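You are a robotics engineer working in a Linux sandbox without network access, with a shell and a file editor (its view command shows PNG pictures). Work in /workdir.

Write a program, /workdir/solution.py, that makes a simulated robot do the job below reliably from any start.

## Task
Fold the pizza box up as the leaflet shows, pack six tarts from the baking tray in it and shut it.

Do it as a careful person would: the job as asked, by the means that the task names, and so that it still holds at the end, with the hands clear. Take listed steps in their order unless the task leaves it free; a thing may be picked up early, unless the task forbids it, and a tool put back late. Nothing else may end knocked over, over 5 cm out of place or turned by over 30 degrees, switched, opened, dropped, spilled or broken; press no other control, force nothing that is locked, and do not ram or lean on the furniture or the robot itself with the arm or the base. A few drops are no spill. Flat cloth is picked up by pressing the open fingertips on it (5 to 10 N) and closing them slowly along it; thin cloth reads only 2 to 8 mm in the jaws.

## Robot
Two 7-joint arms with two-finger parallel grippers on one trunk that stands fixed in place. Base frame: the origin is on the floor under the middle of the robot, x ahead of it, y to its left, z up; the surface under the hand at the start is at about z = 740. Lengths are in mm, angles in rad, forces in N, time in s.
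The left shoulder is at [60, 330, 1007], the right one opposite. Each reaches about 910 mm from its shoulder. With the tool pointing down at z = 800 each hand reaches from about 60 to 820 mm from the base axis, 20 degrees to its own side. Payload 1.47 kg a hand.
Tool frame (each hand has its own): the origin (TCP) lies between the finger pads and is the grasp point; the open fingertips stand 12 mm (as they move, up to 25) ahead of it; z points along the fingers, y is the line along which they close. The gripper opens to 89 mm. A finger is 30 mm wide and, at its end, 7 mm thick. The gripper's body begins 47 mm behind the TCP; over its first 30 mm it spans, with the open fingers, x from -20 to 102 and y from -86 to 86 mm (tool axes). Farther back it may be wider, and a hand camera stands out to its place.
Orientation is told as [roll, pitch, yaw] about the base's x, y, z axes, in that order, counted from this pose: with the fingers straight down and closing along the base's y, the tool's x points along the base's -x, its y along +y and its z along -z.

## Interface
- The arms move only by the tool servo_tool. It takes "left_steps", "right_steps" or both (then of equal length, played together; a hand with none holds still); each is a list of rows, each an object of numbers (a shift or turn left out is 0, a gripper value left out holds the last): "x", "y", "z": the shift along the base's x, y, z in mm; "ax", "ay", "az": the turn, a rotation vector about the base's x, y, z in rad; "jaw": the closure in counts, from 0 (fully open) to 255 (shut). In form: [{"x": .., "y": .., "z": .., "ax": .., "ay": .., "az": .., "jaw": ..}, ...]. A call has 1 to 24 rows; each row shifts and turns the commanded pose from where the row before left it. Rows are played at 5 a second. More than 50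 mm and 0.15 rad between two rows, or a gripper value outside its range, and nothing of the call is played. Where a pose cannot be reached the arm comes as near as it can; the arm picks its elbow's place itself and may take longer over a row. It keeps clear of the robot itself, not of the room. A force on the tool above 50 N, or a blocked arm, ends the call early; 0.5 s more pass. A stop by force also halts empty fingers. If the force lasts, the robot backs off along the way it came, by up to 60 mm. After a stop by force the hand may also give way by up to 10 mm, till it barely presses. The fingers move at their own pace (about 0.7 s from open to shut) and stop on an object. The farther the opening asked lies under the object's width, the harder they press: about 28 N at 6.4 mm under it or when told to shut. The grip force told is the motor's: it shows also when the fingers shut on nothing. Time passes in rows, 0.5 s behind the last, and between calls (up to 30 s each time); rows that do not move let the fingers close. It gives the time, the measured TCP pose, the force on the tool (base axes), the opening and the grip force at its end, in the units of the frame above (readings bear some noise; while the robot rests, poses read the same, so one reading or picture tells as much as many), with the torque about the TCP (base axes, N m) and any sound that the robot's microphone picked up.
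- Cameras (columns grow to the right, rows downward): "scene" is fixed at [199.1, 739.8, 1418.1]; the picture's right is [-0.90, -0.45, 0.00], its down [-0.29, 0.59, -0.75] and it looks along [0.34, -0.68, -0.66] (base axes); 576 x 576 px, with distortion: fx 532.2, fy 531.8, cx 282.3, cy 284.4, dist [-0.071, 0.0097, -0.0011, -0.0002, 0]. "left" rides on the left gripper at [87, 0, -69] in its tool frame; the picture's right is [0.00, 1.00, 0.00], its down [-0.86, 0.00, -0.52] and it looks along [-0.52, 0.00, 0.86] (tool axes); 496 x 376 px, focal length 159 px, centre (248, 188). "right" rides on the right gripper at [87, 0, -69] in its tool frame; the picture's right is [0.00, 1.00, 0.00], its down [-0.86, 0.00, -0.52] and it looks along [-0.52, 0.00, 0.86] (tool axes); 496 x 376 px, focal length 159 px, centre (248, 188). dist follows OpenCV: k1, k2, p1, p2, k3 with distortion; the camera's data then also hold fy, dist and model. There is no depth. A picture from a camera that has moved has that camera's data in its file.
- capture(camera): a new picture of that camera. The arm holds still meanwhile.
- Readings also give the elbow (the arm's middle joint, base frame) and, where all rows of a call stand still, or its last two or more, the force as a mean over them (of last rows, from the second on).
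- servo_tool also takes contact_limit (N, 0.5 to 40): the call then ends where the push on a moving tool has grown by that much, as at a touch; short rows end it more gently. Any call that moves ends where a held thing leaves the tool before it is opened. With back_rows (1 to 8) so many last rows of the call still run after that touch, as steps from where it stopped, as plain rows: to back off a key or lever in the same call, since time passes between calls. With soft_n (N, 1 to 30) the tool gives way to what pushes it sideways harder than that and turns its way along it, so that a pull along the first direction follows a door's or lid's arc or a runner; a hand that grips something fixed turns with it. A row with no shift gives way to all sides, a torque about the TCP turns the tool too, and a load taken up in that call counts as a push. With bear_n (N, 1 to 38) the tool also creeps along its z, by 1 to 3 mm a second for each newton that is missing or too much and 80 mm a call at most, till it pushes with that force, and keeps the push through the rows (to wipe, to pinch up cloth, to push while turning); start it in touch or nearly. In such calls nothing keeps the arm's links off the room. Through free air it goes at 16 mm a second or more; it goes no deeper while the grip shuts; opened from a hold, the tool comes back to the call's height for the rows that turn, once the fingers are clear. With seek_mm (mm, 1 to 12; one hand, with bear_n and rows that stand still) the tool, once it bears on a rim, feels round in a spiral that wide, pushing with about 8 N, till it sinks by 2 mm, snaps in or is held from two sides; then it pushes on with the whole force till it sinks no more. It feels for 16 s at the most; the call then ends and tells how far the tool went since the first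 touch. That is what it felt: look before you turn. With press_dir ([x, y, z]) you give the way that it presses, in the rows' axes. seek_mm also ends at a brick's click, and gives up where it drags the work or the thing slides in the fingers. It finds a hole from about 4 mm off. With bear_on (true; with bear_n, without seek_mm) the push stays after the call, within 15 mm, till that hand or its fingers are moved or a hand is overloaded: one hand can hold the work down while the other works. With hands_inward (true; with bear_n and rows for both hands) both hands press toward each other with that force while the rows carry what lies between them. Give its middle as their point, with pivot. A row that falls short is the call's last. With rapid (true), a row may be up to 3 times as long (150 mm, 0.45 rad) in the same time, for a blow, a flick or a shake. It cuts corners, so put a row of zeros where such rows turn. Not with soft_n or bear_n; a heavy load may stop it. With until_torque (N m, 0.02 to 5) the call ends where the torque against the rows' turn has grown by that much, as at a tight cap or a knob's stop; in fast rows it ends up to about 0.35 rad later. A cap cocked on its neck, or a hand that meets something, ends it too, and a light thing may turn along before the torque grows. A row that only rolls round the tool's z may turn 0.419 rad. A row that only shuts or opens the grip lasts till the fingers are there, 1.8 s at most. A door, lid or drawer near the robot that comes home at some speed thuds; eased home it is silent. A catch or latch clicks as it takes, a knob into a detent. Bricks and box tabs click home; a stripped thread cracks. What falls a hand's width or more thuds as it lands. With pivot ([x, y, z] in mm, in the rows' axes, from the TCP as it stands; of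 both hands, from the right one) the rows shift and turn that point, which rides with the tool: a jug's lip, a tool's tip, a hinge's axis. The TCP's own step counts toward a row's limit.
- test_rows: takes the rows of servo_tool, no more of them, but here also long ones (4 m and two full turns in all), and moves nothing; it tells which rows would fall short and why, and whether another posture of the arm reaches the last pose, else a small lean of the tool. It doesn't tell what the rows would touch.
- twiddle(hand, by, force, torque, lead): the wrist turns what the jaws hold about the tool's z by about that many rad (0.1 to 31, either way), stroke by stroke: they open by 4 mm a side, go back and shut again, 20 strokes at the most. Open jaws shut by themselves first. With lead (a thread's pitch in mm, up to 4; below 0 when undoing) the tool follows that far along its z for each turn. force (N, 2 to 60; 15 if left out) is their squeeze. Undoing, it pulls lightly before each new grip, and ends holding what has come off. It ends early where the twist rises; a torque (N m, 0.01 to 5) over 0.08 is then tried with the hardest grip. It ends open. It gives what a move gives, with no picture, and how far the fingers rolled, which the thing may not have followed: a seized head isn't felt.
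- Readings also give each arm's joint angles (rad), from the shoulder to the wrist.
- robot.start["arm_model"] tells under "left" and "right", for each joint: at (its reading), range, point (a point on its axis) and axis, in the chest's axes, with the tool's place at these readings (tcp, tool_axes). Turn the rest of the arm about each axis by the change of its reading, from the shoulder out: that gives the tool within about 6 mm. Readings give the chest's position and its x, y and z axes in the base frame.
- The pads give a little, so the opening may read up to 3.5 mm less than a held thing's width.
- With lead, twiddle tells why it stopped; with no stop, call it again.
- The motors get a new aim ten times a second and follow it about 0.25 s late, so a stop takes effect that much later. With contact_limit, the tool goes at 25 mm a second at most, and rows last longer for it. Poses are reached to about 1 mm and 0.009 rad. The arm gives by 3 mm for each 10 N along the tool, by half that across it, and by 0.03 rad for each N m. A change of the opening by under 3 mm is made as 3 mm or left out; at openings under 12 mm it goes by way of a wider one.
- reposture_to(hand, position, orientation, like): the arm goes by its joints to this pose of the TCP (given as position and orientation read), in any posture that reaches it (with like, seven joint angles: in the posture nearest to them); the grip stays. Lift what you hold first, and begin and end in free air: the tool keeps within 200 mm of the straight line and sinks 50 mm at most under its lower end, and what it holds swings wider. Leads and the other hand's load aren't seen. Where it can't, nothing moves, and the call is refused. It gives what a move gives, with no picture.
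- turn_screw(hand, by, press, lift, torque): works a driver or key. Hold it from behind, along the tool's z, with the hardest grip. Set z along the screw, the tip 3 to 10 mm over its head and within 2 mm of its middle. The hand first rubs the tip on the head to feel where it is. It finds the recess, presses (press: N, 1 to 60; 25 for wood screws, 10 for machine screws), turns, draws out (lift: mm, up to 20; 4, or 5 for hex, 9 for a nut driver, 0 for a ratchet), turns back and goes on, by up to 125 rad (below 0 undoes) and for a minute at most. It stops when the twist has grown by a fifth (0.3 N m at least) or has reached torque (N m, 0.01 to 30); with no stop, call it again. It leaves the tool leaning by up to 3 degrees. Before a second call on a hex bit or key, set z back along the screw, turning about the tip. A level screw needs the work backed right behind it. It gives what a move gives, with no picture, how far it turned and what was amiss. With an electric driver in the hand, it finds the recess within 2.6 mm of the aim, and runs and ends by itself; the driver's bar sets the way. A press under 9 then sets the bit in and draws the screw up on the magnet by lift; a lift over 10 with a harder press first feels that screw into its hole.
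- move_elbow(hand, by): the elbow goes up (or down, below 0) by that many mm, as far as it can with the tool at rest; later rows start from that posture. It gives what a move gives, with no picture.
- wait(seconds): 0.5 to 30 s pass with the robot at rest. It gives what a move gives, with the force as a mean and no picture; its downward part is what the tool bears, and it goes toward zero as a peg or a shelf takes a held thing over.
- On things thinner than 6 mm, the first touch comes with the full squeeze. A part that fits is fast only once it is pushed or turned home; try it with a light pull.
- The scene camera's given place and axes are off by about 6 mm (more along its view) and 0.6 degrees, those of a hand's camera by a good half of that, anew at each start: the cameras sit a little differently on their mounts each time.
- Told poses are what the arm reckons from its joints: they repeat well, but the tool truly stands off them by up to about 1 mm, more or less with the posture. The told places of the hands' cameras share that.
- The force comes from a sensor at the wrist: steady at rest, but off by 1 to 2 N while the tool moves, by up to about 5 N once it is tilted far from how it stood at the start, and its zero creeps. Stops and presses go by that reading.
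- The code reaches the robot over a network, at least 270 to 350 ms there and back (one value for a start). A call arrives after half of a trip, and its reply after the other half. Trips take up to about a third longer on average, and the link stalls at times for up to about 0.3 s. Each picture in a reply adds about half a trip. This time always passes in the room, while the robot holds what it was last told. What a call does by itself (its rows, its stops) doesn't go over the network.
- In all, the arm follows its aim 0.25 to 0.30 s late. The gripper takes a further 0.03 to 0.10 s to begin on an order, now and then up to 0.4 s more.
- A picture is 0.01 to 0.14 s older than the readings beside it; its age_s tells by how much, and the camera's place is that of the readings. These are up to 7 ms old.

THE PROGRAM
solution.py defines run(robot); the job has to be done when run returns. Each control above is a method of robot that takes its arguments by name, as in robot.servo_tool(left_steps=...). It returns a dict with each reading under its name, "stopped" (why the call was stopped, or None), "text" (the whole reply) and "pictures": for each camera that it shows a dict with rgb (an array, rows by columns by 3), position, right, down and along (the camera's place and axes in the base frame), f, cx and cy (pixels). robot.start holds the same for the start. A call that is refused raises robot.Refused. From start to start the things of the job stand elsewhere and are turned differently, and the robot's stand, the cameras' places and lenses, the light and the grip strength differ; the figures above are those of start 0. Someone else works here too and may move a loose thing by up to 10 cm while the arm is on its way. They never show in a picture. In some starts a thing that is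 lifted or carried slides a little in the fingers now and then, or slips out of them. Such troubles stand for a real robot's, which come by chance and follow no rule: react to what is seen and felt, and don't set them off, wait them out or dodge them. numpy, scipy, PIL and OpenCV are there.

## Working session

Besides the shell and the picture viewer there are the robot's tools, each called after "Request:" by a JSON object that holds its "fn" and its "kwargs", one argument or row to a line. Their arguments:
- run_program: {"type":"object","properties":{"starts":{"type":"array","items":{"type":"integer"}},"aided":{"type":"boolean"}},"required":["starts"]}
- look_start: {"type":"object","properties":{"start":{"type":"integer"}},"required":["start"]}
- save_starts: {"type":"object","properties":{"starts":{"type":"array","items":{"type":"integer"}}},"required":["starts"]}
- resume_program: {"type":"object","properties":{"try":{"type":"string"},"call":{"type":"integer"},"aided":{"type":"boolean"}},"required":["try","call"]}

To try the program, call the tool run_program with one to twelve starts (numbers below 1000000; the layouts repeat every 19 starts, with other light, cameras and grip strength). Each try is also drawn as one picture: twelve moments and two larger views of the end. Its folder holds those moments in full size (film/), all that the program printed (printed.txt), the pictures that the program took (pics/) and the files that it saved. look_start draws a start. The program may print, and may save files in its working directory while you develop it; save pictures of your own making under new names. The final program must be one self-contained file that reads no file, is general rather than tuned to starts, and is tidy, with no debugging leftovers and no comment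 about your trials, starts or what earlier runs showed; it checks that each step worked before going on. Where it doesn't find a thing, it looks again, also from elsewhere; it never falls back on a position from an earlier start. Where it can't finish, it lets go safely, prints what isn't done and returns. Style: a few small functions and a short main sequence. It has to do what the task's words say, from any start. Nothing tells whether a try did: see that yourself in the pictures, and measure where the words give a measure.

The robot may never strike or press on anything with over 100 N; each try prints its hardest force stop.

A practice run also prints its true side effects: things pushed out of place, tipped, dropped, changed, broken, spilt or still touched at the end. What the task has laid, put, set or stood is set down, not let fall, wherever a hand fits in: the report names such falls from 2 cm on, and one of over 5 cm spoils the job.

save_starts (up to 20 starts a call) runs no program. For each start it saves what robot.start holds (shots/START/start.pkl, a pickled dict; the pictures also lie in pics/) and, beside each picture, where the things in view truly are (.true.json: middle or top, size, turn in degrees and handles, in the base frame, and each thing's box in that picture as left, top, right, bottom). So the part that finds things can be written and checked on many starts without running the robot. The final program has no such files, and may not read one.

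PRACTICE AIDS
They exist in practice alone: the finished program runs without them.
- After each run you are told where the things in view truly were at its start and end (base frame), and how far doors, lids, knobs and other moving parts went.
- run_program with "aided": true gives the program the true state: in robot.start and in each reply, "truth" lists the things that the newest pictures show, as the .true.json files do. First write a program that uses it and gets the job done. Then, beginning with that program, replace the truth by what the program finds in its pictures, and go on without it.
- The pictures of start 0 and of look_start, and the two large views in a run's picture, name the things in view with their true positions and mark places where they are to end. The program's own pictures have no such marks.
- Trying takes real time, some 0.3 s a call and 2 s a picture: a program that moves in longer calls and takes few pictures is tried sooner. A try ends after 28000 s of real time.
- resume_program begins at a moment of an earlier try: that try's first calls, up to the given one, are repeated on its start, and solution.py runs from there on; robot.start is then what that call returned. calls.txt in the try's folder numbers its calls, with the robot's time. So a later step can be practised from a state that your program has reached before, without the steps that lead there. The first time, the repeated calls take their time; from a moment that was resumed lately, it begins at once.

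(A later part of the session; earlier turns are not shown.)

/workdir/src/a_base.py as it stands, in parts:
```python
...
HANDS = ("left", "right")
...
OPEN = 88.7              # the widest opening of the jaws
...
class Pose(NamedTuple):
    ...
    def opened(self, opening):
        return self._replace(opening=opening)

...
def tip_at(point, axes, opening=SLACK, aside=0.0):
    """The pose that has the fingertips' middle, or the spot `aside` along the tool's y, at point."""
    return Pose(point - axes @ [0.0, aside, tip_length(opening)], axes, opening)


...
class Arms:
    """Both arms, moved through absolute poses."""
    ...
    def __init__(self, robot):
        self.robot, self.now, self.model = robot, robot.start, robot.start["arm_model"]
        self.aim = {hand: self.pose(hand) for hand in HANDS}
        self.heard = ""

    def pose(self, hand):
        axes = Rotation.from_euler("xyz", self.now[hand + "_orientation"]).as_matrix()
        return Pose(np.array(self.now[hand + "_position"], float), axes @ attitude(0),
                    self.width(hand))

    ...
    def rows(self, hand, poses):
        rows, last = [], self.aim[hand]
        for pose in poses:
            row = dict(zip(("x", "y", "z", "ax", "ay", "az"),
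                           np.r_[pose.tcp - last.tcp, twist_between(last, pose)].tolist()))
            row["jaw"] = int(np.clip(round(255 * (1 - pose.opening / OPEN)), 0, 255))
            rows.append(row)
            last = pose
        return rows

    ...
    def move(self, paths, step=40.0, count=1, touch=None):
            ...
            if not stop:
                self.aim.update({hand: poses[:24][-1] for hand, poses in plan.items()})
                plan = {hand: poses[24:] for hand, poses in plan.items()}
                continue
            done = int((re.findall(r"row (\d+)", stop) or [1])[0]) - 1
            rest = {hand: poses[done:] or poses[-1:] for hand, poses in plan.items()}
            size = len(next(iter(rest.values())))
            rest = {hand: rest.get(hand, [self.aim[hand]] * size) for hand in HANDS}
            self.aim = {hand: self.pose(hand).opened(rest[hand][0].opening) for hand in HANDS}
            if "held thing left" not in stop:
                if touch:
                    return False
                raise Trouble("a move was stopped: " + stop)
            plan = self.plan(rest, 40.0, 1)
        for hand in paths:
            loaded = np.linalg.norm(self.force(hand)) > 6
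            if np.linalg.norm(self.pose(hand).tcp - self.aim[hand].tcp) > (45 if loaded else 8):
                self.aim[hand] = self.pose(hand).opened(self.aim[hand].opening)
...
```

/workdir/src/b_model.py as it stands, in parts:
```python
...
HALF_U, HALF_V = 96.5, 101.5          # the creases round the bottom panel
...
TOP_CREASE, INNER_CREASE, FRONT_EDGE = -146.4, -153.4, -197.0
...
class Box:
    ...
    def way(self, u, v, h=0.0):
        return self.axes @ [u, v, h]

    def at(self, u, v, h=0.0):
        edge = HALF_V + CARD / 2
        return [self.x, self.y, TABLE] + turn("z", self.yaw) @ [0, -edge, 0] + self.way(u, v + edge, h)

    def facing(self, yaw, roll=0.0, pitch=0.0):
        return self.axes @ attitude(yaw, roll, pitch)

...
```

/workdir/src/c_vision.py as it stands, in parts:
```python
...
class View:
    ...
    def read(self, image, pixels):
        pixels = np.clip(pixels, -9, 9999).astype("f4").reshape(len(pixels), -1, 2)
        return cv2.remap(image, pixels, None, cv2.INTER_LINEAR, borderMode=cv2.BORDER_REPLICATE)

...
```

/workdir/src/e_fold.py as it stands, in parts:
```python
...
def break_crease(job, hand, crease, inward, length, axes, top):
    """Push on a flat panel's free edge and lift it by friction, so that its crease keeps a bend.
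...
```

```bash
cd /workdir && W=140; export W; ./lg 059 7 | sed -n '2,115p' | grep -v 'cap ' | awk '/STEP 0/,/STEP 2/'; ./lg 059 0 | sed -n '2,40p' | grep -v 'cap '
```

```text
=== STEP 0 bring the blank into reach call 0
   CAL 580.7,200.0,y-2.8  q0.90 [array([-0. ,  2.1, -3.5,  0.2,  0. ,  0. ])]
1  L 416,202,1035 F0,0,0 w8.0    T(712,-80,754) T(628,-79,754) T(796,-81,754) T(711,-163,754) T(795,-164,754) T(627,-162,754) box=576,196,74
2  R 474,-215,987 F0,0,0 w9.3    
3  R 559,-149,970 F0,0,0 w9.3    
5  R 621,-73,970 F0,0,0 w9.3    
7  R 561,15,1029 F0,0,0 w9.3    
9  R 629,-213,999 F0,0,0 w9.3    
11  R 561,-164,1029 F0,0,0 w9.3    
13  R 629,-123,1069 F0,0,0 w9.3    
15  L 547,331,890 F0,0,0 w8.0    
   MEAS left 573.5,193.6,y-2.8  err -2.5 -2.4 0.2  q0.93
17  L 584,217,772 F0,0,0 w8.0    
18  L 583,216,767 F-2,0,8 w8.0    
19  L 502,228,767 F3,-1,6 w7.7    box=524,202,741,y-6,t0
20  L 499,229,787 F0,0,0 w8.0    box=523,202,741,y-6,t0
21  L 475,334,890 F0,0,0 w8.0    
   MEAS left 520.9,200.2,y-5.1  err -2.1 -1.8 0.9  q0.97
23  L 681,99,770 F0,0,0 w8.0    
24  L 681,101,765 F-0,0,1 w7.7    
25  L 599,86,765 F2,0,3 w7.7    box=471,214,742,y-15,t0
26  L 608,84,804 F0,0,0 w8.0    
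27  L 464,346,889 F0,0,0 w8.0    
   MEAS left 468.3,213.0,y-14.2  err -2.7 -1.0 0.8  q0.89
29  L 469,237,772 F0,0,0 w8.0    
30  L 468,237,767 F-2,2,9 w7.7    box=471,214,741,y-15,t0
31  L 472,237,768 F-1,0,2 w8.0 STOP row 1 (left): force on tool changed by as m   box=478,213,741,y-15,t0
32  L 472,237,793 F0,0,0 w8.0    
33  L 492,348,889 F0,0,0 w8.0    
   MEAS left 475.4,211.3,y-14.2  err -2.6 -1.7 0.8  q0.92
35  L 477,235,772 F0,0,0 w8.0    
36  L 476,235,767 F-1,0,8 w8.0    
37  L 481,236,768 F-1,0,1 w8.0 STOP row 1 (left): force on tool changed by as m   box=484,213,741,y-15,t0
38  L 480,235,792 F0,0,0 w8.0    
39  L 491,348,889 F0,0,0 w8.0    
   MEAS left 481.7,211.7,y-13.9  err -2.3 -1.3 1.1  q0.89
41  L 484,235,772 F0,0,0 w8.0    
42  L 483,235,768 F-2,0,8 w8.0    
43  L 485,236,768 F-0,0,2 w8.0 STOP row 1 (left): force on tool changed by as m   box=488,213,741,y-14,t0
44  L 485,236,792 F0,0,0 w8.0    
45  L 492,347,890 F0,0,0 w8.0    
   MEAS left 485.9,211.6,y-13.8  err -2.1 -1.4 0.2  q0.91
47  L 489,235,772 F0,0,0 w8.0    
48  L 488,235,767 F-1,0,7 w8.0    
49  L 494,236,768 F0,1,1 w8.0 STOP row 1 (left): force on tool changed by as m   box=496,213,741,y-14,t0
50  L 494,236,792 F0,0,0 w8.0    
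51  L 492,348,889 F0,0,0 w8.0    
   MEAS left 493.4,211.5,y-13.5  err -2.6 -1.5 0.5  q0.89
53  L 528,357,869 F0,0,0 w8.0 R 462,85,870 F0,0,0 w9.3    
56  L 509,361,870 F0,0,0 w8.0 R 443,89,870 F0,0,0 w9.3    
59  L 529,356,869 F0,0,0 w8.0 R 463,85,870 F0,0,0 w9.3    
   CAL 495.9,212.7,y-14.3  q0.90 [array([-2.9, -1.3, -4.9,  0.2,  0.2, -0.6]), array([-2. ,  3.1, -3.2,  0.3,  0.1,  0.1])]
=== STEP 1 fold the sides up call 61
62  L 489,348,888 F0,0,0 w8.0    
   MEAS left 496.0,212.5,y-14.2  err 0.0 -0.5 -0.2  q0.91
64  L 505,405,889 F0,0,0 w8.0    
65  R 497,157,775 F0,0,0 w9.3    
66  R 495,155,770 F-1,-1,29 w9.3    
67  R 495,155,770 F-1,-1,32 w9.3    
68  L 489,348,889 F0,0,0 w8.0    
   MEAS left 495.9,212.9,y-14.2  err -0.1 -0.1 -0.2  q0.85
70  L 338,252,768 F0,0,0 w8.0    
71  L 338,252,765 F0,-1,4 w7.7    
72  L 345,251,765 F-10,3,7 w7.7 R 492,156,770 F3,-3,33 w0.3    
73  L 362,247,800 F-14,5,9 w7.7    LS=51 box=497,213,741,y-14,t0
74  L 336,253,767 F0,0,0 w8.0 R 492,156,769 F-3,1,33 w0.0    LS=22
75  L 429,285,786 F-9,-1,14 w8.3    LB=-8 LF=-8 LS=140 box=502,214,741,y-16,t0
76  L 429,285,785 F-7,-2,11 w8.3    LB=-15 LF=-15 LS=142
77  L 430,285,785 F-7,-3,13 w8.3    LB=-18 LF=-18
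78 wait    LB=-23 LF=-23 LS=144
79  L 382,298,856 F0,0,0 w8.0    LB=-10 LF=-10 LS=86
80  L 489,349,889 F0,0,0 w8.0    
   MEAS left 501.9,213.0,y-16.5  err -0.1 -1.0 -0.5 ('side', -1)=83 q0.87
82  L 658,167,770 F0,0,0 w8.0    
83  L 656,167,764 F-1,1,6 w8.0    box=502,213,741,y-16,t0
84  L 651,168,765 F8,-2,10 w7.7 R 496,157,769 F-5,5,29 w0.0    
85  L 636,173,798 F16,-4,8 w7.7    RS=47 box=500,214,741,y-16,t0
86  L 659,165,767 F0,0,0 w8.0 R 494,156,769 F0,1,31 w0.0    RS=20 box=500,213,741,y-16,t0
87  L 598,237,786 F6,-6,10 w8.0    RB=-6 RF=-6 RS=138 box=499,215,741,y-15,t0
88  L 597,238,785 F7,-7,14 w8.3    RB=-17 RF=-17 RS=143
89  L 595,238,783 F6,-7,17 w8.3    RB=-26 RF=-26 RS=146
90 wait    RB=-69 RF=-69 RS=158 box=498,215,741,y-15,t0
91  L 643,227,851 F0,0,0 w8.0    RB=-37 RF=-37 RS=94
92  L 499,349,888 F0,0,0 w8.0    
   MEAS left 498.2,214.6,y-15.0  err 0.2 -0.4 0.0 ('side', 1)=91 q0.85
=== STEP 2 fold the ears in call 93
=== STEP 0 bring the blank into reach call 0
   CAL 589.9,132.4,y0.3  q0.93 [array([ 0.2,  1. , -1.6, -0.1,  0.4,  0.3])]
1  L 445,125,1049 F0,0,0 w9.2    T(659,-205,754) T(661,-122,754) T(493,-118,754) T(577,-120,754) T(491,-201,754) T(575,-203,754) box=590,131
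2  R 427,-295,1000 F0,0,0 w7.9    
3  R 559,-149,970 F0,0,0 w7.9    
5  R 526,-113,970 F0,0,0 w7.9    
7  L 549,261,889 F0,0,0 w9.2    
   MEAS left 591.5,130.8,y0.4  err 1.5 -0.2 0.4  q0.91
9  L 603,149,771 F0,0,0 w9.2    
10  L 602,151,767 F0,-1,7 w9.2    
11  L 521,185,767 F0,0,1 w9.2 STOP row 3 (left): force on tool changed by as m   box=526,154,741,y-2,t0
12  L 521,185,792 F0,1,0 w9.2    
13  L 468,294,889 F0,0,0 w9.2    
   MEAS left 527.4,154.3,y-2.0  err 1.4 0.3 -0.0  q0.96
15  L 693,63,769 F0,0,0 w9.2    
16  L 693,63,765 F0,0,0 w9.2    
17  L 590,41,764 F0,0,0 w9.2    box=461,168,742,y-14,t0
18  L 600,39,805 F0,0,0 w9.2    
19  L 455,300,890 F0,0,0 w9.2    
   MEAS left 462.3,168.3,y-13.9  err 1.3 0.3 0.1  q0.88
21  L 471,191,773 F0,0,0 w9.2    
22  L 470,192,767 F-0,1,7 w9.2    box=461,168,741,y-14,t0
23  L 450,199,767 F3,-1,6 w9.2    box=449,173,741,y-14,t0
24  L 448,201,789 F0,0,0 w9.2    box=448,173,741,y-15,t0
25  L 438,310,890 F0,0,0 w9.2    
   MEAS left 449.2,173.6,y-14.4  err 1.2 0.6 0.6  q0.83
27  L 486,318,869 F0,0,0 w9.2 R 416,47,870 F0,0,0 w7.9    
30  L 467,323,870 F0,0,0 w9.2 R 397,52,869 F0,0,0 w7.9    
33  L 486,318,870 F0,0,0 w9.2 R 416,47,869 F0,0,0 w7.9    
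```

```bash
cd /workdir && python3 - <<'E'
s=open('src/a_base.py').read()
s=s.replace('''            row["jaw"] = int(np.clip(round(255 * (1 - pose.opening / OPEN)), 0, 255))
''','''            if pose.opening != last.opening:
                row["jaw"] = int(np.clip(round(255 * (1 - pose.opening / OPEN)), 0, 255))
''')
s=s.replace('''            self.aim = {hand: self.pose(hand).opened(rest[hand][0].opening) for hand in HANDS}
''','''            self.aim = {hand: self.pose(hand) for hand in HANDS}
''')
open('src/a_base.py','w').write(s)
E
cat > exp/x2.py <<'E'
_go=Arms.go
def go(self,hand,*path,**o):
    if len(path)>10 and hand=='right':
        for i in range(0,len(path),2): _go(self,hand,*path[i:i+2],**o)
    else: return _go(self,hand,*path,**o)
Arms.go=go
def t(job):
    box=job.box
    job.arms.go("right", tip_at(box.at(0, -210, 100), box.facing(150)))
    break_crease(job, "right", box.at(0, -HALF_V), box.way(0, 1), -FRONT_EDGE - HALF_V, box.facing(90), 46)
STEPS=[0,0,0,('t',t)]
E
./mk "$(cat exp/x2.py)" "RESUME=('059_start7',3)"
```

```text
(no output)
```

Request:
{"fn": "resume_program", "kwargs": {
  "try": "059_start7",
  "call": 129,
  "aided": true
}}

```text
start 7: the program ran to its end; ended at 330 s after 13 calls; force stops 0; side effects: pizza box is still touched; picture: runs/060_start7/film.png
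truly, at the start (base frame, mm): pizza box middle [576.0, 196.0, 741.0], turned -3.0 degrees; tart middle [712.0, -80.0, 754.0], turned -157.0 degrees; pizza box inside top [576.0, 198.0, 743.0], turned -3.0 degrees; tart middle [628.0, -79.0, 754.0], turned 89.0 degrees; tart middle [796.0, -81.0, 754.0], turned -43.0 degrees; tart middle [711.0, -163.0, 754.0], turned -100.0 degrees; tart middle [795.0, -164.0, 754.0], turned 14.0 degrees; tart middle [627.0, -162.0, 754.0], turned 146.0 degrees; pizza box left side middle [457.0, 203.0, 741.0], turned to 0.0 degrees (shut 90.0, open 0.0); pizza box left front ear middle [449.0, 77.0, 741.0], turned to -0.0 degrees (shut 90.0, open 0.0); pizza box left back ear middle [465.0, 327.0, 741.0], turned to 0.0 degrees (shut 90.0, open 0.0); rinse arm middle [705.0, -310.0, 762.0], turned 0.0 degrees; pizza box inner wall middle [565.0, 21.0, 741.0], turned to 0.0 degrees (shut 90.0, open 0.0); baking tray middle [711.0, -121.0, 744.0], turned 89.0 degrees; wash nozzle middle [595.0, -465.0, 764.0], turned -90.0 degrees; pizza box front wall middle [568.0, 72.0, 741.0], turned to -0.0 degrees (shut 90.0, open 0.0)
truly, at the end (base frame, mm): pizza box middle [498.0, 214.0, 741.0], turned -15.0 degrees; tart middle [712.0, -80.0, 754.0], turned -157.0 degrees; pizza box inside top [498.0, 215.0, 743.0], turned -15.0 degrees; tart middle [628.0, -79.0, 754.0], turned 89.0 degrees; tart middle [796.0, -81.0, 754.0], turned -43.0 degrees; tart middle [711.0, -163.0, 754.0], turned -100.0 degrees; tart middle [795.0, -164.0, 754.0], turned 14.0 degrees; tart middle [627.0, -162.0, 754.0], turned 146.0 degrees; pizza box inner wall middle [452.0, 44.0, 742.0], turned to -0.5 degrees (shut 90.0, open 0.0); pizza box wall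 top middle [459.0, 69.0, 742.0], turned to -0.8 degrees (shut 90.0, open 0.0); pizza box front wall middle [466.0, 94.0, 742.0], turned to 1.0 degrees (shut 90.0, open 0.0); pizza box left back ear middle [452.0, 328.0, 767.0], turned to 88.5 degrees (shut 90.0, open 0.0); pizza box left side middle [402.0, 239.0, 764.0], turned to 83.4 degrees (shut 90.0, open 0.0); pizza box back wall middle [530.0, 334.0, 741.0], turned to 0.1 degrees (shut 90.0, open 0.0); pizza box right back ear middle [592.0, 291.0, 764.0], turned to 88.0 degrees (shut 90.0, open 0.0); pizza box right side middle [591.0, 189.0, 764.0], turned to 89.1 degrees (shut 90.0, open 0.0)
truly, parts that move: pizza box left side turns from 90 (shut) to 0 (open) degrees: 0 at the start, 0 to 144.1 on the way, 83.4 at the end; pizza box left front ear turns from 90 (shut) to 0 (open) degrees: -0 at the start, -22.7 to 150.9 on the way, 88 at the end; pizza box left back ear turns from 90 (shut) to 0 (open) degrees: 0 at the start, -22.7 to 151 on the way, 88.5 at the end; pizza box inner wall turns from 90 (shut) to 0 (open) degrees: 0 at the start, -0.5 to 11.3 on the way, -0.5 at the end; pizza box front wall turns from 90 (shut) to 0 (open) degrees: -0 at the start, -0 to 13.9 on the way, 1 at the end; pizza box wall top turns from 90 (shut) to 0 (open) degrees: 0 at the start, -0.8 to 12.5 on the way, -0.8 at the end; pizza box right front ear turns from 90 (shut) to 0 (open) degrees: -0 at the start, -69.4 to 150.5 on the way, 88.2 at the end; pizza box back wall turns from 90 (shut) to 0 (open) degrees: -0 at the start, -0 to 0.1 on the way, 0.1 at the end
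```

```bash
cd /workdir && ./lg -
```

```text
/workdir/runs/060_start7
=== STEP 3 t call 129
130  R 444,10,864 F0,0,0 w8.0    T(712,-80,754) T(628,-79,754) T(796,-81,754) T(711,-163,754) T(795,-164,754) T(627,-162,754) LB=88 LF=88 LS=83 RB=88 RS=89 box=498,214,741,y-1
131  R 442,2,768 F0,0,0 w8.0    
132  R 441,3,765 F0,-1,4 w8.0    
133  L 502,240,770 F1,4,32 w8.3 R 442,9,765 F-1,-5,6 w7.7    
134  R 442,9,765 F0,-8,1 w7.7    
135  R 442,10,775 F-1,-9,0 w7.7    FW=4 IW=2 WT=2
136  R 443,12,785 F-0,-9,1 w7.7    FW=7 IW=5 WT=6
137  R 444,15,795 F-1,-8,1 w7.7    FW=11 IW=8 WT=9
138  R 444,21,807 F-1,-7,1 w8.0    FW=14 IW=11 WT=12
139  R 446,31,820 F0,0,0 w8.0    FW=1 IW=0 WT=-1
140  R 448,38,830 F0,0,0 w8.0    
141  R 450,42,834 F0,0,0 w8.0    
142  L 502,241,770 F1,1,32 w8.0 R 440,1,768 F0,0,0 w8.0    
=== DONE 142 {'LB': 88, 'LS': 83, 'RB': 88, 'RS': 89, 'LF': 88, 'box': '498,214,741,y-15,t0', 'IW': 0, 'WT': -1, 'FW': 1}
```

```bash
cd /workdir; ls; wc -l src/*.py dev.py; cat mk; cat src/a_base.py
```

```text
dev.py
exp
geo.py
ik.py
lay.py
lg
lib0.py
lib1.py
mk
mont
off.py
ov
pics
runs
shots
solution.py
src
start0
tmp
  193 src/a_base.py
  104 src/b_model.py
  225 src/c_vision.py
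  116 src/d_job.py
  258 src/e_fold.py
  297 src/f_lid.py
   69 dev.py
 1262 total
#!/bin/bash
# mk [python lines appended]
cd /workdir; cat src/*.py dev.py > solution.py; for l in "$@"; do echo "$l" >> solution.py; done; python3 -c "import ast;ast.parse(open('solution.py').read())"
"""Fold a pizza box from its flat blank, pack six tarts in it and shut it.

Lengths are in mm, angles in degrees and forces in N. The box frame has its origin on the table
under the middle of the bottom panel: u runs across the box, v from the front wall to the lid.
"""
import re
from dataclasses import dataclass, field, replace
from typing import NamedTuple

import cv2
import numpy as np
from scipy.spatial.transform import Rotation

HANDS = ("left", "right")
SHOULDER = {"left": np.array([60.0, 330.0]), "right": np.array([60.0, -330.0])}
TABLE = 740.0
UP = np.array([0.0, 0.0, 1.0])
OPEN = 88.7              # the widest opening of the jaws
SLACK = 8.7              # a narrow opening at which empty jaws never squeeze
FINGER = 15.0            # half a finger's width


class Trouble(Exception):
    """A step cannot be finished."""


# ---------------------------------------------------------------------------------- geometry

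def sin(angle):
    return np.sin(np.radians(angle))


def cos(angle):
    return np.cos(np.radians(angle))


def turn(axis, angle):
    return Rotation.from_euler(axis, angle, degrees=True).as_matrix()


def attitude(yaw, roll=0.0, pitch=0.0):
    """Tool axes: fingers down, turned by yaw, then tipped towards +y (roll) and -x (pitch)."""
    return turn("y", pitch) @ turn("x", roll) @ turn("z", yaw) @ np.diag([-1.0, 1.0, -1.0])


def tip_length(opening):
    """How far the fingertips stand ahead of the TCP."""
    return np.sqrt(55.0 ** 2 - (opening / 2 - 9) ** 2) - 30.1


class Pose(NamedTuple):
    tcp: np.ndarray
    axes: np.ndarray
    opening: float

    def shifted(self, by):
        return self._replace(tcp=self.tcp + by)

    def opened(self, opening):
        return self._replace(opening=opening)

    @property
    def tip(self):
        return self.tcp + self.axes[:, 2] * tip_length(self.opening)


def tip_at(point, axes, opening=SLACK, aside=0.0):
    """The pose that has the fingertips' middle, or the spot `aside` along the tool's y, at point."""
    return Pose(point - axes @ [0.0, aside, tip_length(opening)], axes, opening)


def twist_between(start, end):
    return Rotation.from_matrix(end.axes @ start.axes.T).as_rotvec()


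def rows_needed(start, end, step):
    return int(np.ceil(max(np.linalg.norm(end.tcp - start.tcp) / step,
                           np.linalg.norm(twist_between(start, end)) / 0.12, 1)))


def between(start, end, count):
    """The poses of so many rows from start to end."""
    twist = twist_between(start, end)
    return [Pose(start.tcp + (end.tcp - start.tcp) * share,
                 Rotation.from_rotvec(twist * share).as_matrix() @ start.axes, end.opening)
            for share in np.arange(1, count + 1) / count]


# -------------------------------------------------------------------------------------- arms

class Arms:
    """Both arms, moved through absolute poses."""

    JOINT_GIVE = np.array([1.7, 1.15, 1.2, 1.45, 0.9, 0.4, 0.0]) * 1e-6   # rad for each N mm

    def __init__(self, robot):
        self.robot, self.now, self.model = robot, robot.start, robot.start["arm_model"]
        self.aim = {hand: self.pose(hand) for hand in HANDS}
        self.heard = ""

    def pose(self, hand):
        axes = Rotation.from_euler("xyz", self.now[hand + "_orientation"]).as_matrix()
        return Pose(np.array(self.now[hand + "_position"], float), axes @ attitude(0),
                    self.width(hand))

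    def width(self, hand):
        return float(self.now[hand + "_width"])

    def squeeze(self, hand):
        return float(self.now[hand + "_gripper_force"])

    def force(self, hand):
        return np.array(self.now[hand + "_wrist_force"], float)

    def give(self, hand):
        """The matrix that tells how far the tool yields to a force in the present posture."""
        model = self.model[hand]
        axes, shift, joints = np.eye(3), np.zeros(3), []
        for axis, point, zero, angle in zip(np.array(model["axis"]), np.array(model["point"]),
                                            model["at"], self.now[hand + "_joint angles"]):
            joints.append((axes @ axis, axes @ point + shift))
            bend = Rotation.from_rotvec(axis * (angle - zero)).as_matrix()
            axes, shift = axes @ bend, shift + axes @ (point - bend @ point)
        tcp = axes @ np.array(model["tcp"]) + shift
        levers = np.array([np.cross(axis, tcp - point) for axis, point in joints])
        return levers.T @ (self.JOINT_GIVE[:, None] * levers) + 0.18 * np.eye(3)

    def wait(self, seconds):
        self.note(self.robot.wait(seconds=seconds))

    def note(self, reply):
        self.now = reply
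        self.heard += reply.get("heard") or ""

    def rows(self, hand, poses):
        rows, last = [], self.aim[hand]
        for pose in poses:
            row = dict(zip(("x", "y", "z", "ax", "ay", "az"),
                           np.r_[pose.tcp - last.tcp, twist_between(last, pose)].tolist()))
            if pose.opening != last.opening:
                row["jaw"] = int(np.clip(round(255 * (1 - pose.opening / OPEN)), 0, 255))
            rows.append(row)
            last = pose
        return rows

    def plan(self, paths, step, count):
        """Cut paths of equally many poses into rows, so that the hands pass their poses together."""
        plan = {hand: [self.aim[hand]] for hand in paths}
        for goals in zip(*paths.values()):
            rows = max(count, *(rows_needed(plan[hand][-1], goal, step) for hand, goal in zip(paths, goals)))
            for hand, goal in zip(paths, goals):
                plan[hand] += between(plan[hand][-1], goal, rows)
        return {hand: poses[1:] for hand, poses in plan.items()}

    def move(self, paths, step=40.0, count=1, touch=None):
        """Move the hands along their lists of poses, in `count` rows or more to each pose.

        With `touch` the move ends where the push has grown by so much; it then returns False.
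        """
        plan = self.plan(paths, step, count)
        while any(plan.values()):
            steps = {hand + "_steps": self.rows(hand, poses[:24]) for hand, poses in plan.items()}
            self.note(self.robot.servo_tool(**steps, **({"contact_limit": touch} if touch else {})))
            stop = self.now["stopped"]
            if not stop:
                self.aim.update({hand: poses[:24][-1] for hand, poses in plan.items()})
                plan = {hand: poses[24:] for hand, poses in plan.items()}
                continue
            done = int((re.findall(r"row (\d+)", stop) or [1])[0]) - 1
            rest = {hand: poses[done:] or poses[-1:] for hand, poses in plan.items()}
            size = len(next(iter(rest.values())))
            rest = {hand: rest.get(hand, [self.aim[hand]] * size) for hand in HANDS}
            self.aim = {hand: self.pose(hand) for hand in HANDS}
            if "held thing left" not in stop:
                if touch:
                    return False
                raise Trouble("a move was stopped: " + stop)
            plan = self.plan(rest, 40.0, 1)
        for hand in paths:
            loaded = np.linalg.norm(self.force(hand)) > 6
            if np.linalg.norm(self.pose(hand).tcp - self.aim[hand].tcp) > (45 if loaded else 8):
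                self.aim[hand] = self.pose(hand).opened(self.aim[hand].opening)
                raise Trouble("the %s hand does not reach its place" % hand)
        return True

    def go(self, hand, *path, **options):
        return self.move({hand: list(path)}, **options)

    def settle(self, hand, *path, **options):
        """Move through free air, and count further moves from where the hand then reads."""
        self.go(hand, *path, path[-1], **options)
        self.aim[hand] = self.aim[hand]._replace(tcp=self.pose(hand).tcp)
```

```bash
cd /workdir; cat src/b_model.py src/c_vision.py
```

```text
# ----------------------------------------------------------------------------------- the box

CARD = 2.7               # thickness
HALF_U, HALF_V = 96.5, 101.5          # the creases round the bottom panel
SIDE_EDGE, EAR_CREASE = 142.0, 98.5
TOP_CREASE, INNER_CREASE, FRONT_EDGE = -146.4, -153.4, -197.0
LID_CREASE, WING_CREASE, FLAP_CREASE, FLAP_EDGE = 146.9, 91.4, 340.0, 378.0
RIM = 47.8               # height of the finished front wall
TART, TART_TOP = 52.0, 23.0           # a tart's width, and its rim's height over the table
NEAR, FAR = -1, 1        # the signs of u
FRONT, BACK = -1, 1      # the signs of v


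class Panel(NamedTuple):
    parent: object
    crease: tuple        # a point of the crease, on the flat blank
    axis: tuple          # the panel folds up about this direction
    outline: list


def strip(start, end, half, half_at_end=None):
    far = half_at_end or half
    return [(-half, start), (half, start), (far, end), (-far, end)]


def blank_panels():
    panels = {
        "bottom": Panel(None, (0, 0), (1, 0), strip(-HALF_V, HALF_V, HALF_U)),
        "front": Panel("bottom", (0, -HALF_V), (-1, 0), strip(-HALF_V, TOP_CREASE, 97.5)),
        "top": Panel("front", (0, TOP_CREASE), (-1, 0), strip(TOP_CREASE, INNER_CREASE, 94.5)),
        "inner": Panel("top", (0, INNER_CREASE), (-1, 0), strip(INNER_CREASE, FRONT_EDGE, 94, 91.5)),
        "back": Panel("bottom", (0, HALF_V), (1, 0), strip(HALF_V, LID_CREASE, 97)),
        "lid": Panel("back", (0, LID_CREASE), (1, 0), strip(LID_CREASE, FLAP_CREASE, 92.5)),
        "flap": Panel("lid", (0, FLAP_CREASE), (1, 0), strip(FLAP_CREASE, FLAP_EDGE, 88, 76))}
    side = [(HALF_U, -EAR_CREASE), (SIDE_EDGE, -EAR_CREASE), (SIDE_EDGE, EAR_CREASE),
            (HALF_U, EAR_CREASE)]
    wing = [(91.4, 153.5), (98.5, 154), (106.4, 159), (115.4, 169), (122.4, 180), (129.6, 193.5),
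            (129.6, 320.5), (91.4, 334)]
    tab = [(37, FRONT_EDGE), (38.5, -200), (69.5, -200), (71, FRONT_EDGE)]
    for su in (NEAR, FAR):
        for name, parent, crease, outline in (("side", "bottom", HALF_U, side),
                                              ("wing", "lid", WING_CREASE, wing),
                                              ("tab", "inner", 0, tab)):
            panels[name, su] = Panel(parent, (su * crease, 0), (0, -su),
                                     [(su * u, v) for u, v in outline])
        for sv, end in ((FRONT, 157.2), (BACK, 151.8)):
            ear = [(100, EAR_CREASE), (140.4, EAR_CREASE), (140.4, end - 19), (130.5, end), (100, end)]
            panels["ear", su, sv] = Panel(("side", su), (0, sv * EAR_CREASE), (sv, 0),
                                          [(su * u, sv * v) for u, v in ear])
    return panels


PANELS = blank_panels()


@dataclass(frozen=True)
class Box:
    """Where the box is, how far it is tipped over its front edge, and its creases' angles."""
    x: float
    y: float
    yaw: float
    tilt: float = 0.0
    folds: dict = field(default_factory=dict)

    def folded(self, folds):
        return replace(self, folds={**self.folds, **folds})

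    def fold(self, name):
        return self.folds.get(name, 0.0)

    def loose(self, others=()):
        """The creases that have been bent and are not locked, and these others."""
        locked = ("front", "top", "inner", "side") if self.fold("inner") > 80 else ()
        return [name for name in PANELS if name in others or name in self.folds
                and name not in locked and name[0] not in locked]

    @property
    def axes(self):
        return turn("z", self.yaw) @ turn("x", self.tilt)

    def way(self, u, v, h=0.0):
        return self.axes @ [u, v, h]

    def at(self, u, v, h=0.0):
        edge = HALF_V + CARD / 2
        return [self.x, self.y, TABLE] + turn("z", self.yaw) @ [0, -edge, 0] + self.way(u, v + edge, h)

    def facing(self, yaw, roll=0.0, pitch=0.0):
        return self.axes @ attitude(yaw, roll, pitch)

    def panel(self, name):
        """The axes and origin that carry a point of the flat blank's middle plane to its place."""
        parent, crease, axis, _ = PANELS[name]
        if parent is None:
            return self.axes, self.at(0, 0, CARD / 2)
        axes, origin = self.panel(parent)
        bend = Rotation.from_rotvec(np.radians(self.fold(name)) * np.r_[axis, 0]).as_matrix()
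        return axes @ bend, origin + axes @ (np.eye(3) - bend) @ np.r_[crease, 0]

    def on(self, name, u, v, h=0.0):
        axes, origin = self.panel(name)
        return origin + axes @ [u, v, h]


# ------------------------------------------------------------------------------------ vision

def edge_samples(outline, spacing=6.0):
    """Points along an outline, each with a neighbour that has the panel on its left."""
    corners = np.array(outline, float)
    if cv2.contourArea(corners.astype("f4"), oriented=True) < 0:
        corners = corners[::-1]
    pairs = []
    for start, end in zip(corners, np.roll(corners, -1, axis=0)):
        length = np.linalg.norm(end - start)
        count = max(1, int(length / spacing))
        for share in (np.arange(count) + 0.5) / count:
            point = start + (end - start) * share
            pairs.append((point, point + (end - start) / length))
    return np.array(pairs)


SAMPLES = {name: edge_samples(panel.outline) for name, panel in PANELS.items()}


def within(outline, points):
    """Which of the points lie within a convex outline."""
    corners = np.array(outline, float)
    edges = np.roll(corners, -1, axis=0) - corners
    offsets = points[:, None] - corners
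    sides = edges[:, 0] * offsets[..., 1] - edges[:, 1] * offsets[..., 0]
    return (sides >= 0).all(1) | (sides <= 0).all(1)


@dataclass
class Camera:
    """What is learnt of a hand's camera: its mount's error (mm, degrees) and the card's warmth."""
    mount: np.ndarray
    card: float


def warmth(rgb):
    """log(red / blue), which tells card and tarts from the table and the robot in any shade."""
    return np.log(rgb[..., 0] / rgb[..., 2])


def smooth(picture):
    return cv2.GaussianBlur(np.asarray(picture["rgb"], "f4"), (0, 0), 0.7) + 2.0


def new_camera(picture):
    white_gripper = smooth(picture)[-25:, 170:330]
    return Camera(np.zeros(6), float(np.median(warmth(white_gripper))) + 0.52)


class View:
    """A picture of a hand's camera."""

    CONTRAST = 0.3       # the card is at least so much warmer than the table

    def __init__(self, picture, camera):
        self.camera, self.rgb = camera, smooth(picture)
        self.told_place = np.array(picture["position"], float)
        self.told_axes = np.array([picture[key] for key in ("right", "down", "along")], float)
        self.focal, self.centre = picture["f"], np.array([picture["cx"], picture["cy"]]) - 0.5
        self.warmth = warmth(self.rgb) - camera.card
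        self.card = np.clip(1 + self.warmth / self.CONTRAST, 0, 1)
        self.excess = self.rgb[..., 0] - np.exp(camera.card - 0.4).astype("f4") * self.rgb[..., 2]

    def pose(self):
        """The camera's place and axes, corrected for its mount."""
        mount = self.camera.mount
        return (self.told_place + mount[:3] @ self.told_axes,
                Rotation.from_rotvec(np.radians(mount[3:])).as_matrix() @ self.told_axes)

    def project(self, points):
        place, axes = self.pose()
        local = (points - place) @ axes.T
        return self.centre + self.focal * local[..., :2] / np.maximum(local[..., 2:], 1.0)

    def shows(self, pixels, margin=2):
        return ((pixels > margin) & (pixels < 2 * self.centre - margin)).all(-1)

    def read(self, image, pixels):
        pixels = np.clip(pixels, -9, 9999).astype("f4").reshape(len(pixels), -1, 2)
        return cv2.remap(image, pixels, None, cv2.INTER_LINEAR, borderMode=cv2.BORDER_REPLICATE)

    def faces(self, box):
        """For each panel the axes and origin of the face that is turned to the camera."""
        place, faces = self.pose()[0], {}
        for name in PANELS:
            axes, origin = box.panel(name)
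            lift = np.clip((place - origin) @ axes[:, 2], -CARD / 2, CARD / 2)
            faces[name] = axes, origin + axes[:, 2] * lift
        return faces

    def covers(self, box, pixels):
        """Which of the pixels the box would cover."""
        place, axes = self.pose()
        rays = np.c_[(pixels - self.centre) / self.focal, np.ones(len(pixels))] @ axes
        covered = np.zeros(len(pixels), bool)
        for name, (face, origin) in self.faces(box).items():
            eye, local = (place - origin) @ face, rays @ face
            depth = -eye[2] / np.where(np.abs(local[:, 2]) < 1e-9, 1e-9, local[:, 2])
            covered |= (depth > 0) & within(PANELS[name].outline, eye[:2] + local[:, :2] * depth[:, None])
        return covered

    def edge_points(self, box):
        """The places of all edge samples, each with its neighbour."""
        return np.concatenate([origin + SAMPLES[name] @ axes[:, :2].T
                               for name, (axes, origin) in self.faces(box).items()])

    def edges(self, box):
        return self.project(self.edge_points(box))

    def silhouette(self, box):
        """The samples on the box's expected outline: their numbers, pixels and outward normals."""
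        edges = self.edges(box)
        pixels, along = edges[:, 0], edges[:, 1] - edges[:, 0]
        normals = along[:, ::-1] * [1, -1] / (np.linalg.norm(along, axis=1, keepdims=True) + 1e-9)
        probes = pixels + normals * np.array([-4.0, -1.0, 1.0, 4.0])[:, None, None]
        covered = self.covers(box, probes.reshape(-1, 2)).reshape(4, -1)
        keep = (covered[0] == covered[1]) & (covered[2] == covered[3]) & (covered[0] != covered[3])
        keep = np.flatnonzero(keep & self.shows(pixels, 5))
        return keep, pixels[keep], normals[keep] * np.where(covered[0, keep], 1, -1)[:, None]

    def find_edges(self, pixels, normals, reach):
        """How far along each normal the card ends, and whether such an edge is seen at all."""
        offsets = np.arange(-reach - 3, reach + 3.1, 0.5)
        lines = pixels[:, None] + normals[:, None] * offsets[:, None]
        steps = cv2.filter2D(self.read(self.card, lines), -1, np.array([[1.0] * 6 + [0] + [-1.0] * 6]) / 6)
        steps[:, :6] = steps[:, -6:] = 0
        best = (steps - 0.15 * np.abs(offsets) / reach).argmax(1)
        slope = np.maximum(-np.gradient(self.read(self.excess, lines), axis=1), 0) ** 2
        slope *= np.abs(np.arange(len(offsets)) - best[:, None]) <= 4
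        return slope @ offsets / (slope.sum(1) + 1e-9), steps[np.arange(len(best)), best] > 0.35


def fit(views, box, creases=(), cameras=(), reaches=(12, 12, 6, 3, 3)):
    """Fit the box's outline to the views: its place, and if asked these creases and the mounts.

    Returns the box and the share of its outline that was seen where it should be.
    """
    guess = np.r_[box.x, box.y, box.yaw, [box.fold(name) for name in creases], np.zeros(6 * len(cameras))]
    spread = np.r_[30, 30, 8, [15] * len(creases), [5, 5, 5, 0.6, 0.6, 0.6] * len(cameras)]

    def apply(values):
        for camera, mount in zip(cameras, values[3 + len(creases):].reshape(-1, 6)):
            camera.mount = mount
        return replace(box, x=values[0], y=values[1], yaw=values[2]).folded(dict(zip(creases, values[3:])))

    def heights(values, outlines):
        trial = apply(values)
        return np.concatenate([(view.edges(trial)[keep, 0] * normals).sum(1)
                               for view, (keep, _, normals) in zip(views, outlines)])

    values = np.concatenate([guess[:3 + len(creases)]] + [camera.mount for camera in cameras])
    for reach in reaches:
        outlines = [view.silhouette(apply(values)) for view in views]
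        if min(len(keep) for keep, _, _ in outlines) < 10:
            return box, 0.0
        gaps, seen = map(np.concatenate, zip(*[view.find_edges(pixels, normals, reach)
                                               for view, (_, pixels, normals) in zip(views, outlines)]))
        base = heights(values, outlines)
        slopes = np.array([heights(values + 0.01 * unit, outlines) - base for unit in np.eye(len(values))]).T / 0.01
        change = np.zeros(len(values))
        for scale in np.geomspace(reach, reach / 5, 6):
            weights = seen / (1 + ((gaps - slopes @ change) / scale) ** 2) ** 2
            change = np.linalg.solve(slopes.T @ (weights[:, None] * slopes) + np.diag(4 / spread ** 2),
                                     slopes.T @ (weights * gaps) + 4 * (guess - values) / spread ** 2)
        values = values + change
    return apply(values), np.mean(seen & (np.abs(gaps - slopes @ change) < 1.5))


def search(view, box, span=130.0, swing=36.0):
    """The place within `span` and `swing` of this one where the box's outline shows best."""
    keep, _, normals = view.silhouette(box)
    if len(keep) < 10:
        return box
    place, axes = view.pose()
    points = view.edge_points(box)[keep[::2], 0]
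    across = np.cross(np.cross(points - place, normals[::2] @ axes[:2]), points - place)
    across *= 12 / np.linalg.norm(across, axis=1, keepdims=True)
    probes = np.r_[points - across, points + across] - [box.x, box.y, 0]
    steps = np.arange(-span, span + 1, 10.0)
    spots = np.array([[box.x + x, box.y + y, 0] for x in steps for y in steps])
    best = (-np.inf, box)
    for yaw in np.arange(-swing, swing + 1, 4.0):
        pixels = view.project(spots[:, None] + probes @ turn("z", yaw).T)
        card = (view.read(view.card, pixels) - 0.5) * view.shows(pixels)
        score = card[:, :len(points)].sum(1) - card[:, len(points):].sum(1)
        x, y, _ = spots[score.argmax()]
        if score.max() > best[0]:
            best = (score.max(), replace(box, x=x, y=y, yaw=box.yaw + yaw))
    return best[1]


def likeliest_fold(view, box, name):
    """The box with this crease at the angle that explains the picture best, the expected if in doubt."""
    pixels = np.mgrid[2:view.card.shape[1]:4, 2:view.card.shape[0]:4].reshape(2, -1).T.astype(float)
    card = view.read(view.card, pixels)[:, 0] > 0.5
    trials = [box] + [box.folded({name: float(angle)}) for angle in range(-10, 121, 10)]
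    misses = [np.sum(view.covers(trial, pixels) != card) for trial in trials]
    misses[0] -= 12
    return trials[int(np.argmin(misses))]


def find_tarts(view, middle, span, height=TABLE + TART_TOP):
    """The middles of the tarts' tops that the view shows within `span` of a place."""
    cell = max(1.0, span / 150)
    steps = np.arange(-span, span + 0.1, cell)
    grid = np.stack(np.broadcast_arrays(middle[0] + steps[:, None], middle[1] + steps, height), -1)
    pixels = view.project(grid)
    pastry = (np.clip(view.read(view.warmth, pixels), -0.15, 0.35) * view.shows(pixels)).astype("f4")
    around = np.arange(-int(34 / cell), int(34 / cell) + 1) * cell
    radius = np.hypot(*np.meshgrid(around, around))

    def mean(inner, outer):
        ring = ((radius >= inner) & (radius < outer)).astype("f4")
        return cv2.filter2D(pastry, -1, ring / ring.sum())

    score = (mean(18, TART / 2) - mean(TART / 2, 34)) * (mean(0, TART / 2) > 0.17)
    tarts = []
    while score.max() > 0.12:
        peak = grid[np.unravel_index(score.argmax(), score.shape)]
        tarts.append(peak)
        score[np.linalg.norm(grid - peak, axis=-1) < 0.85 * TART] = 0
    return tarts
```

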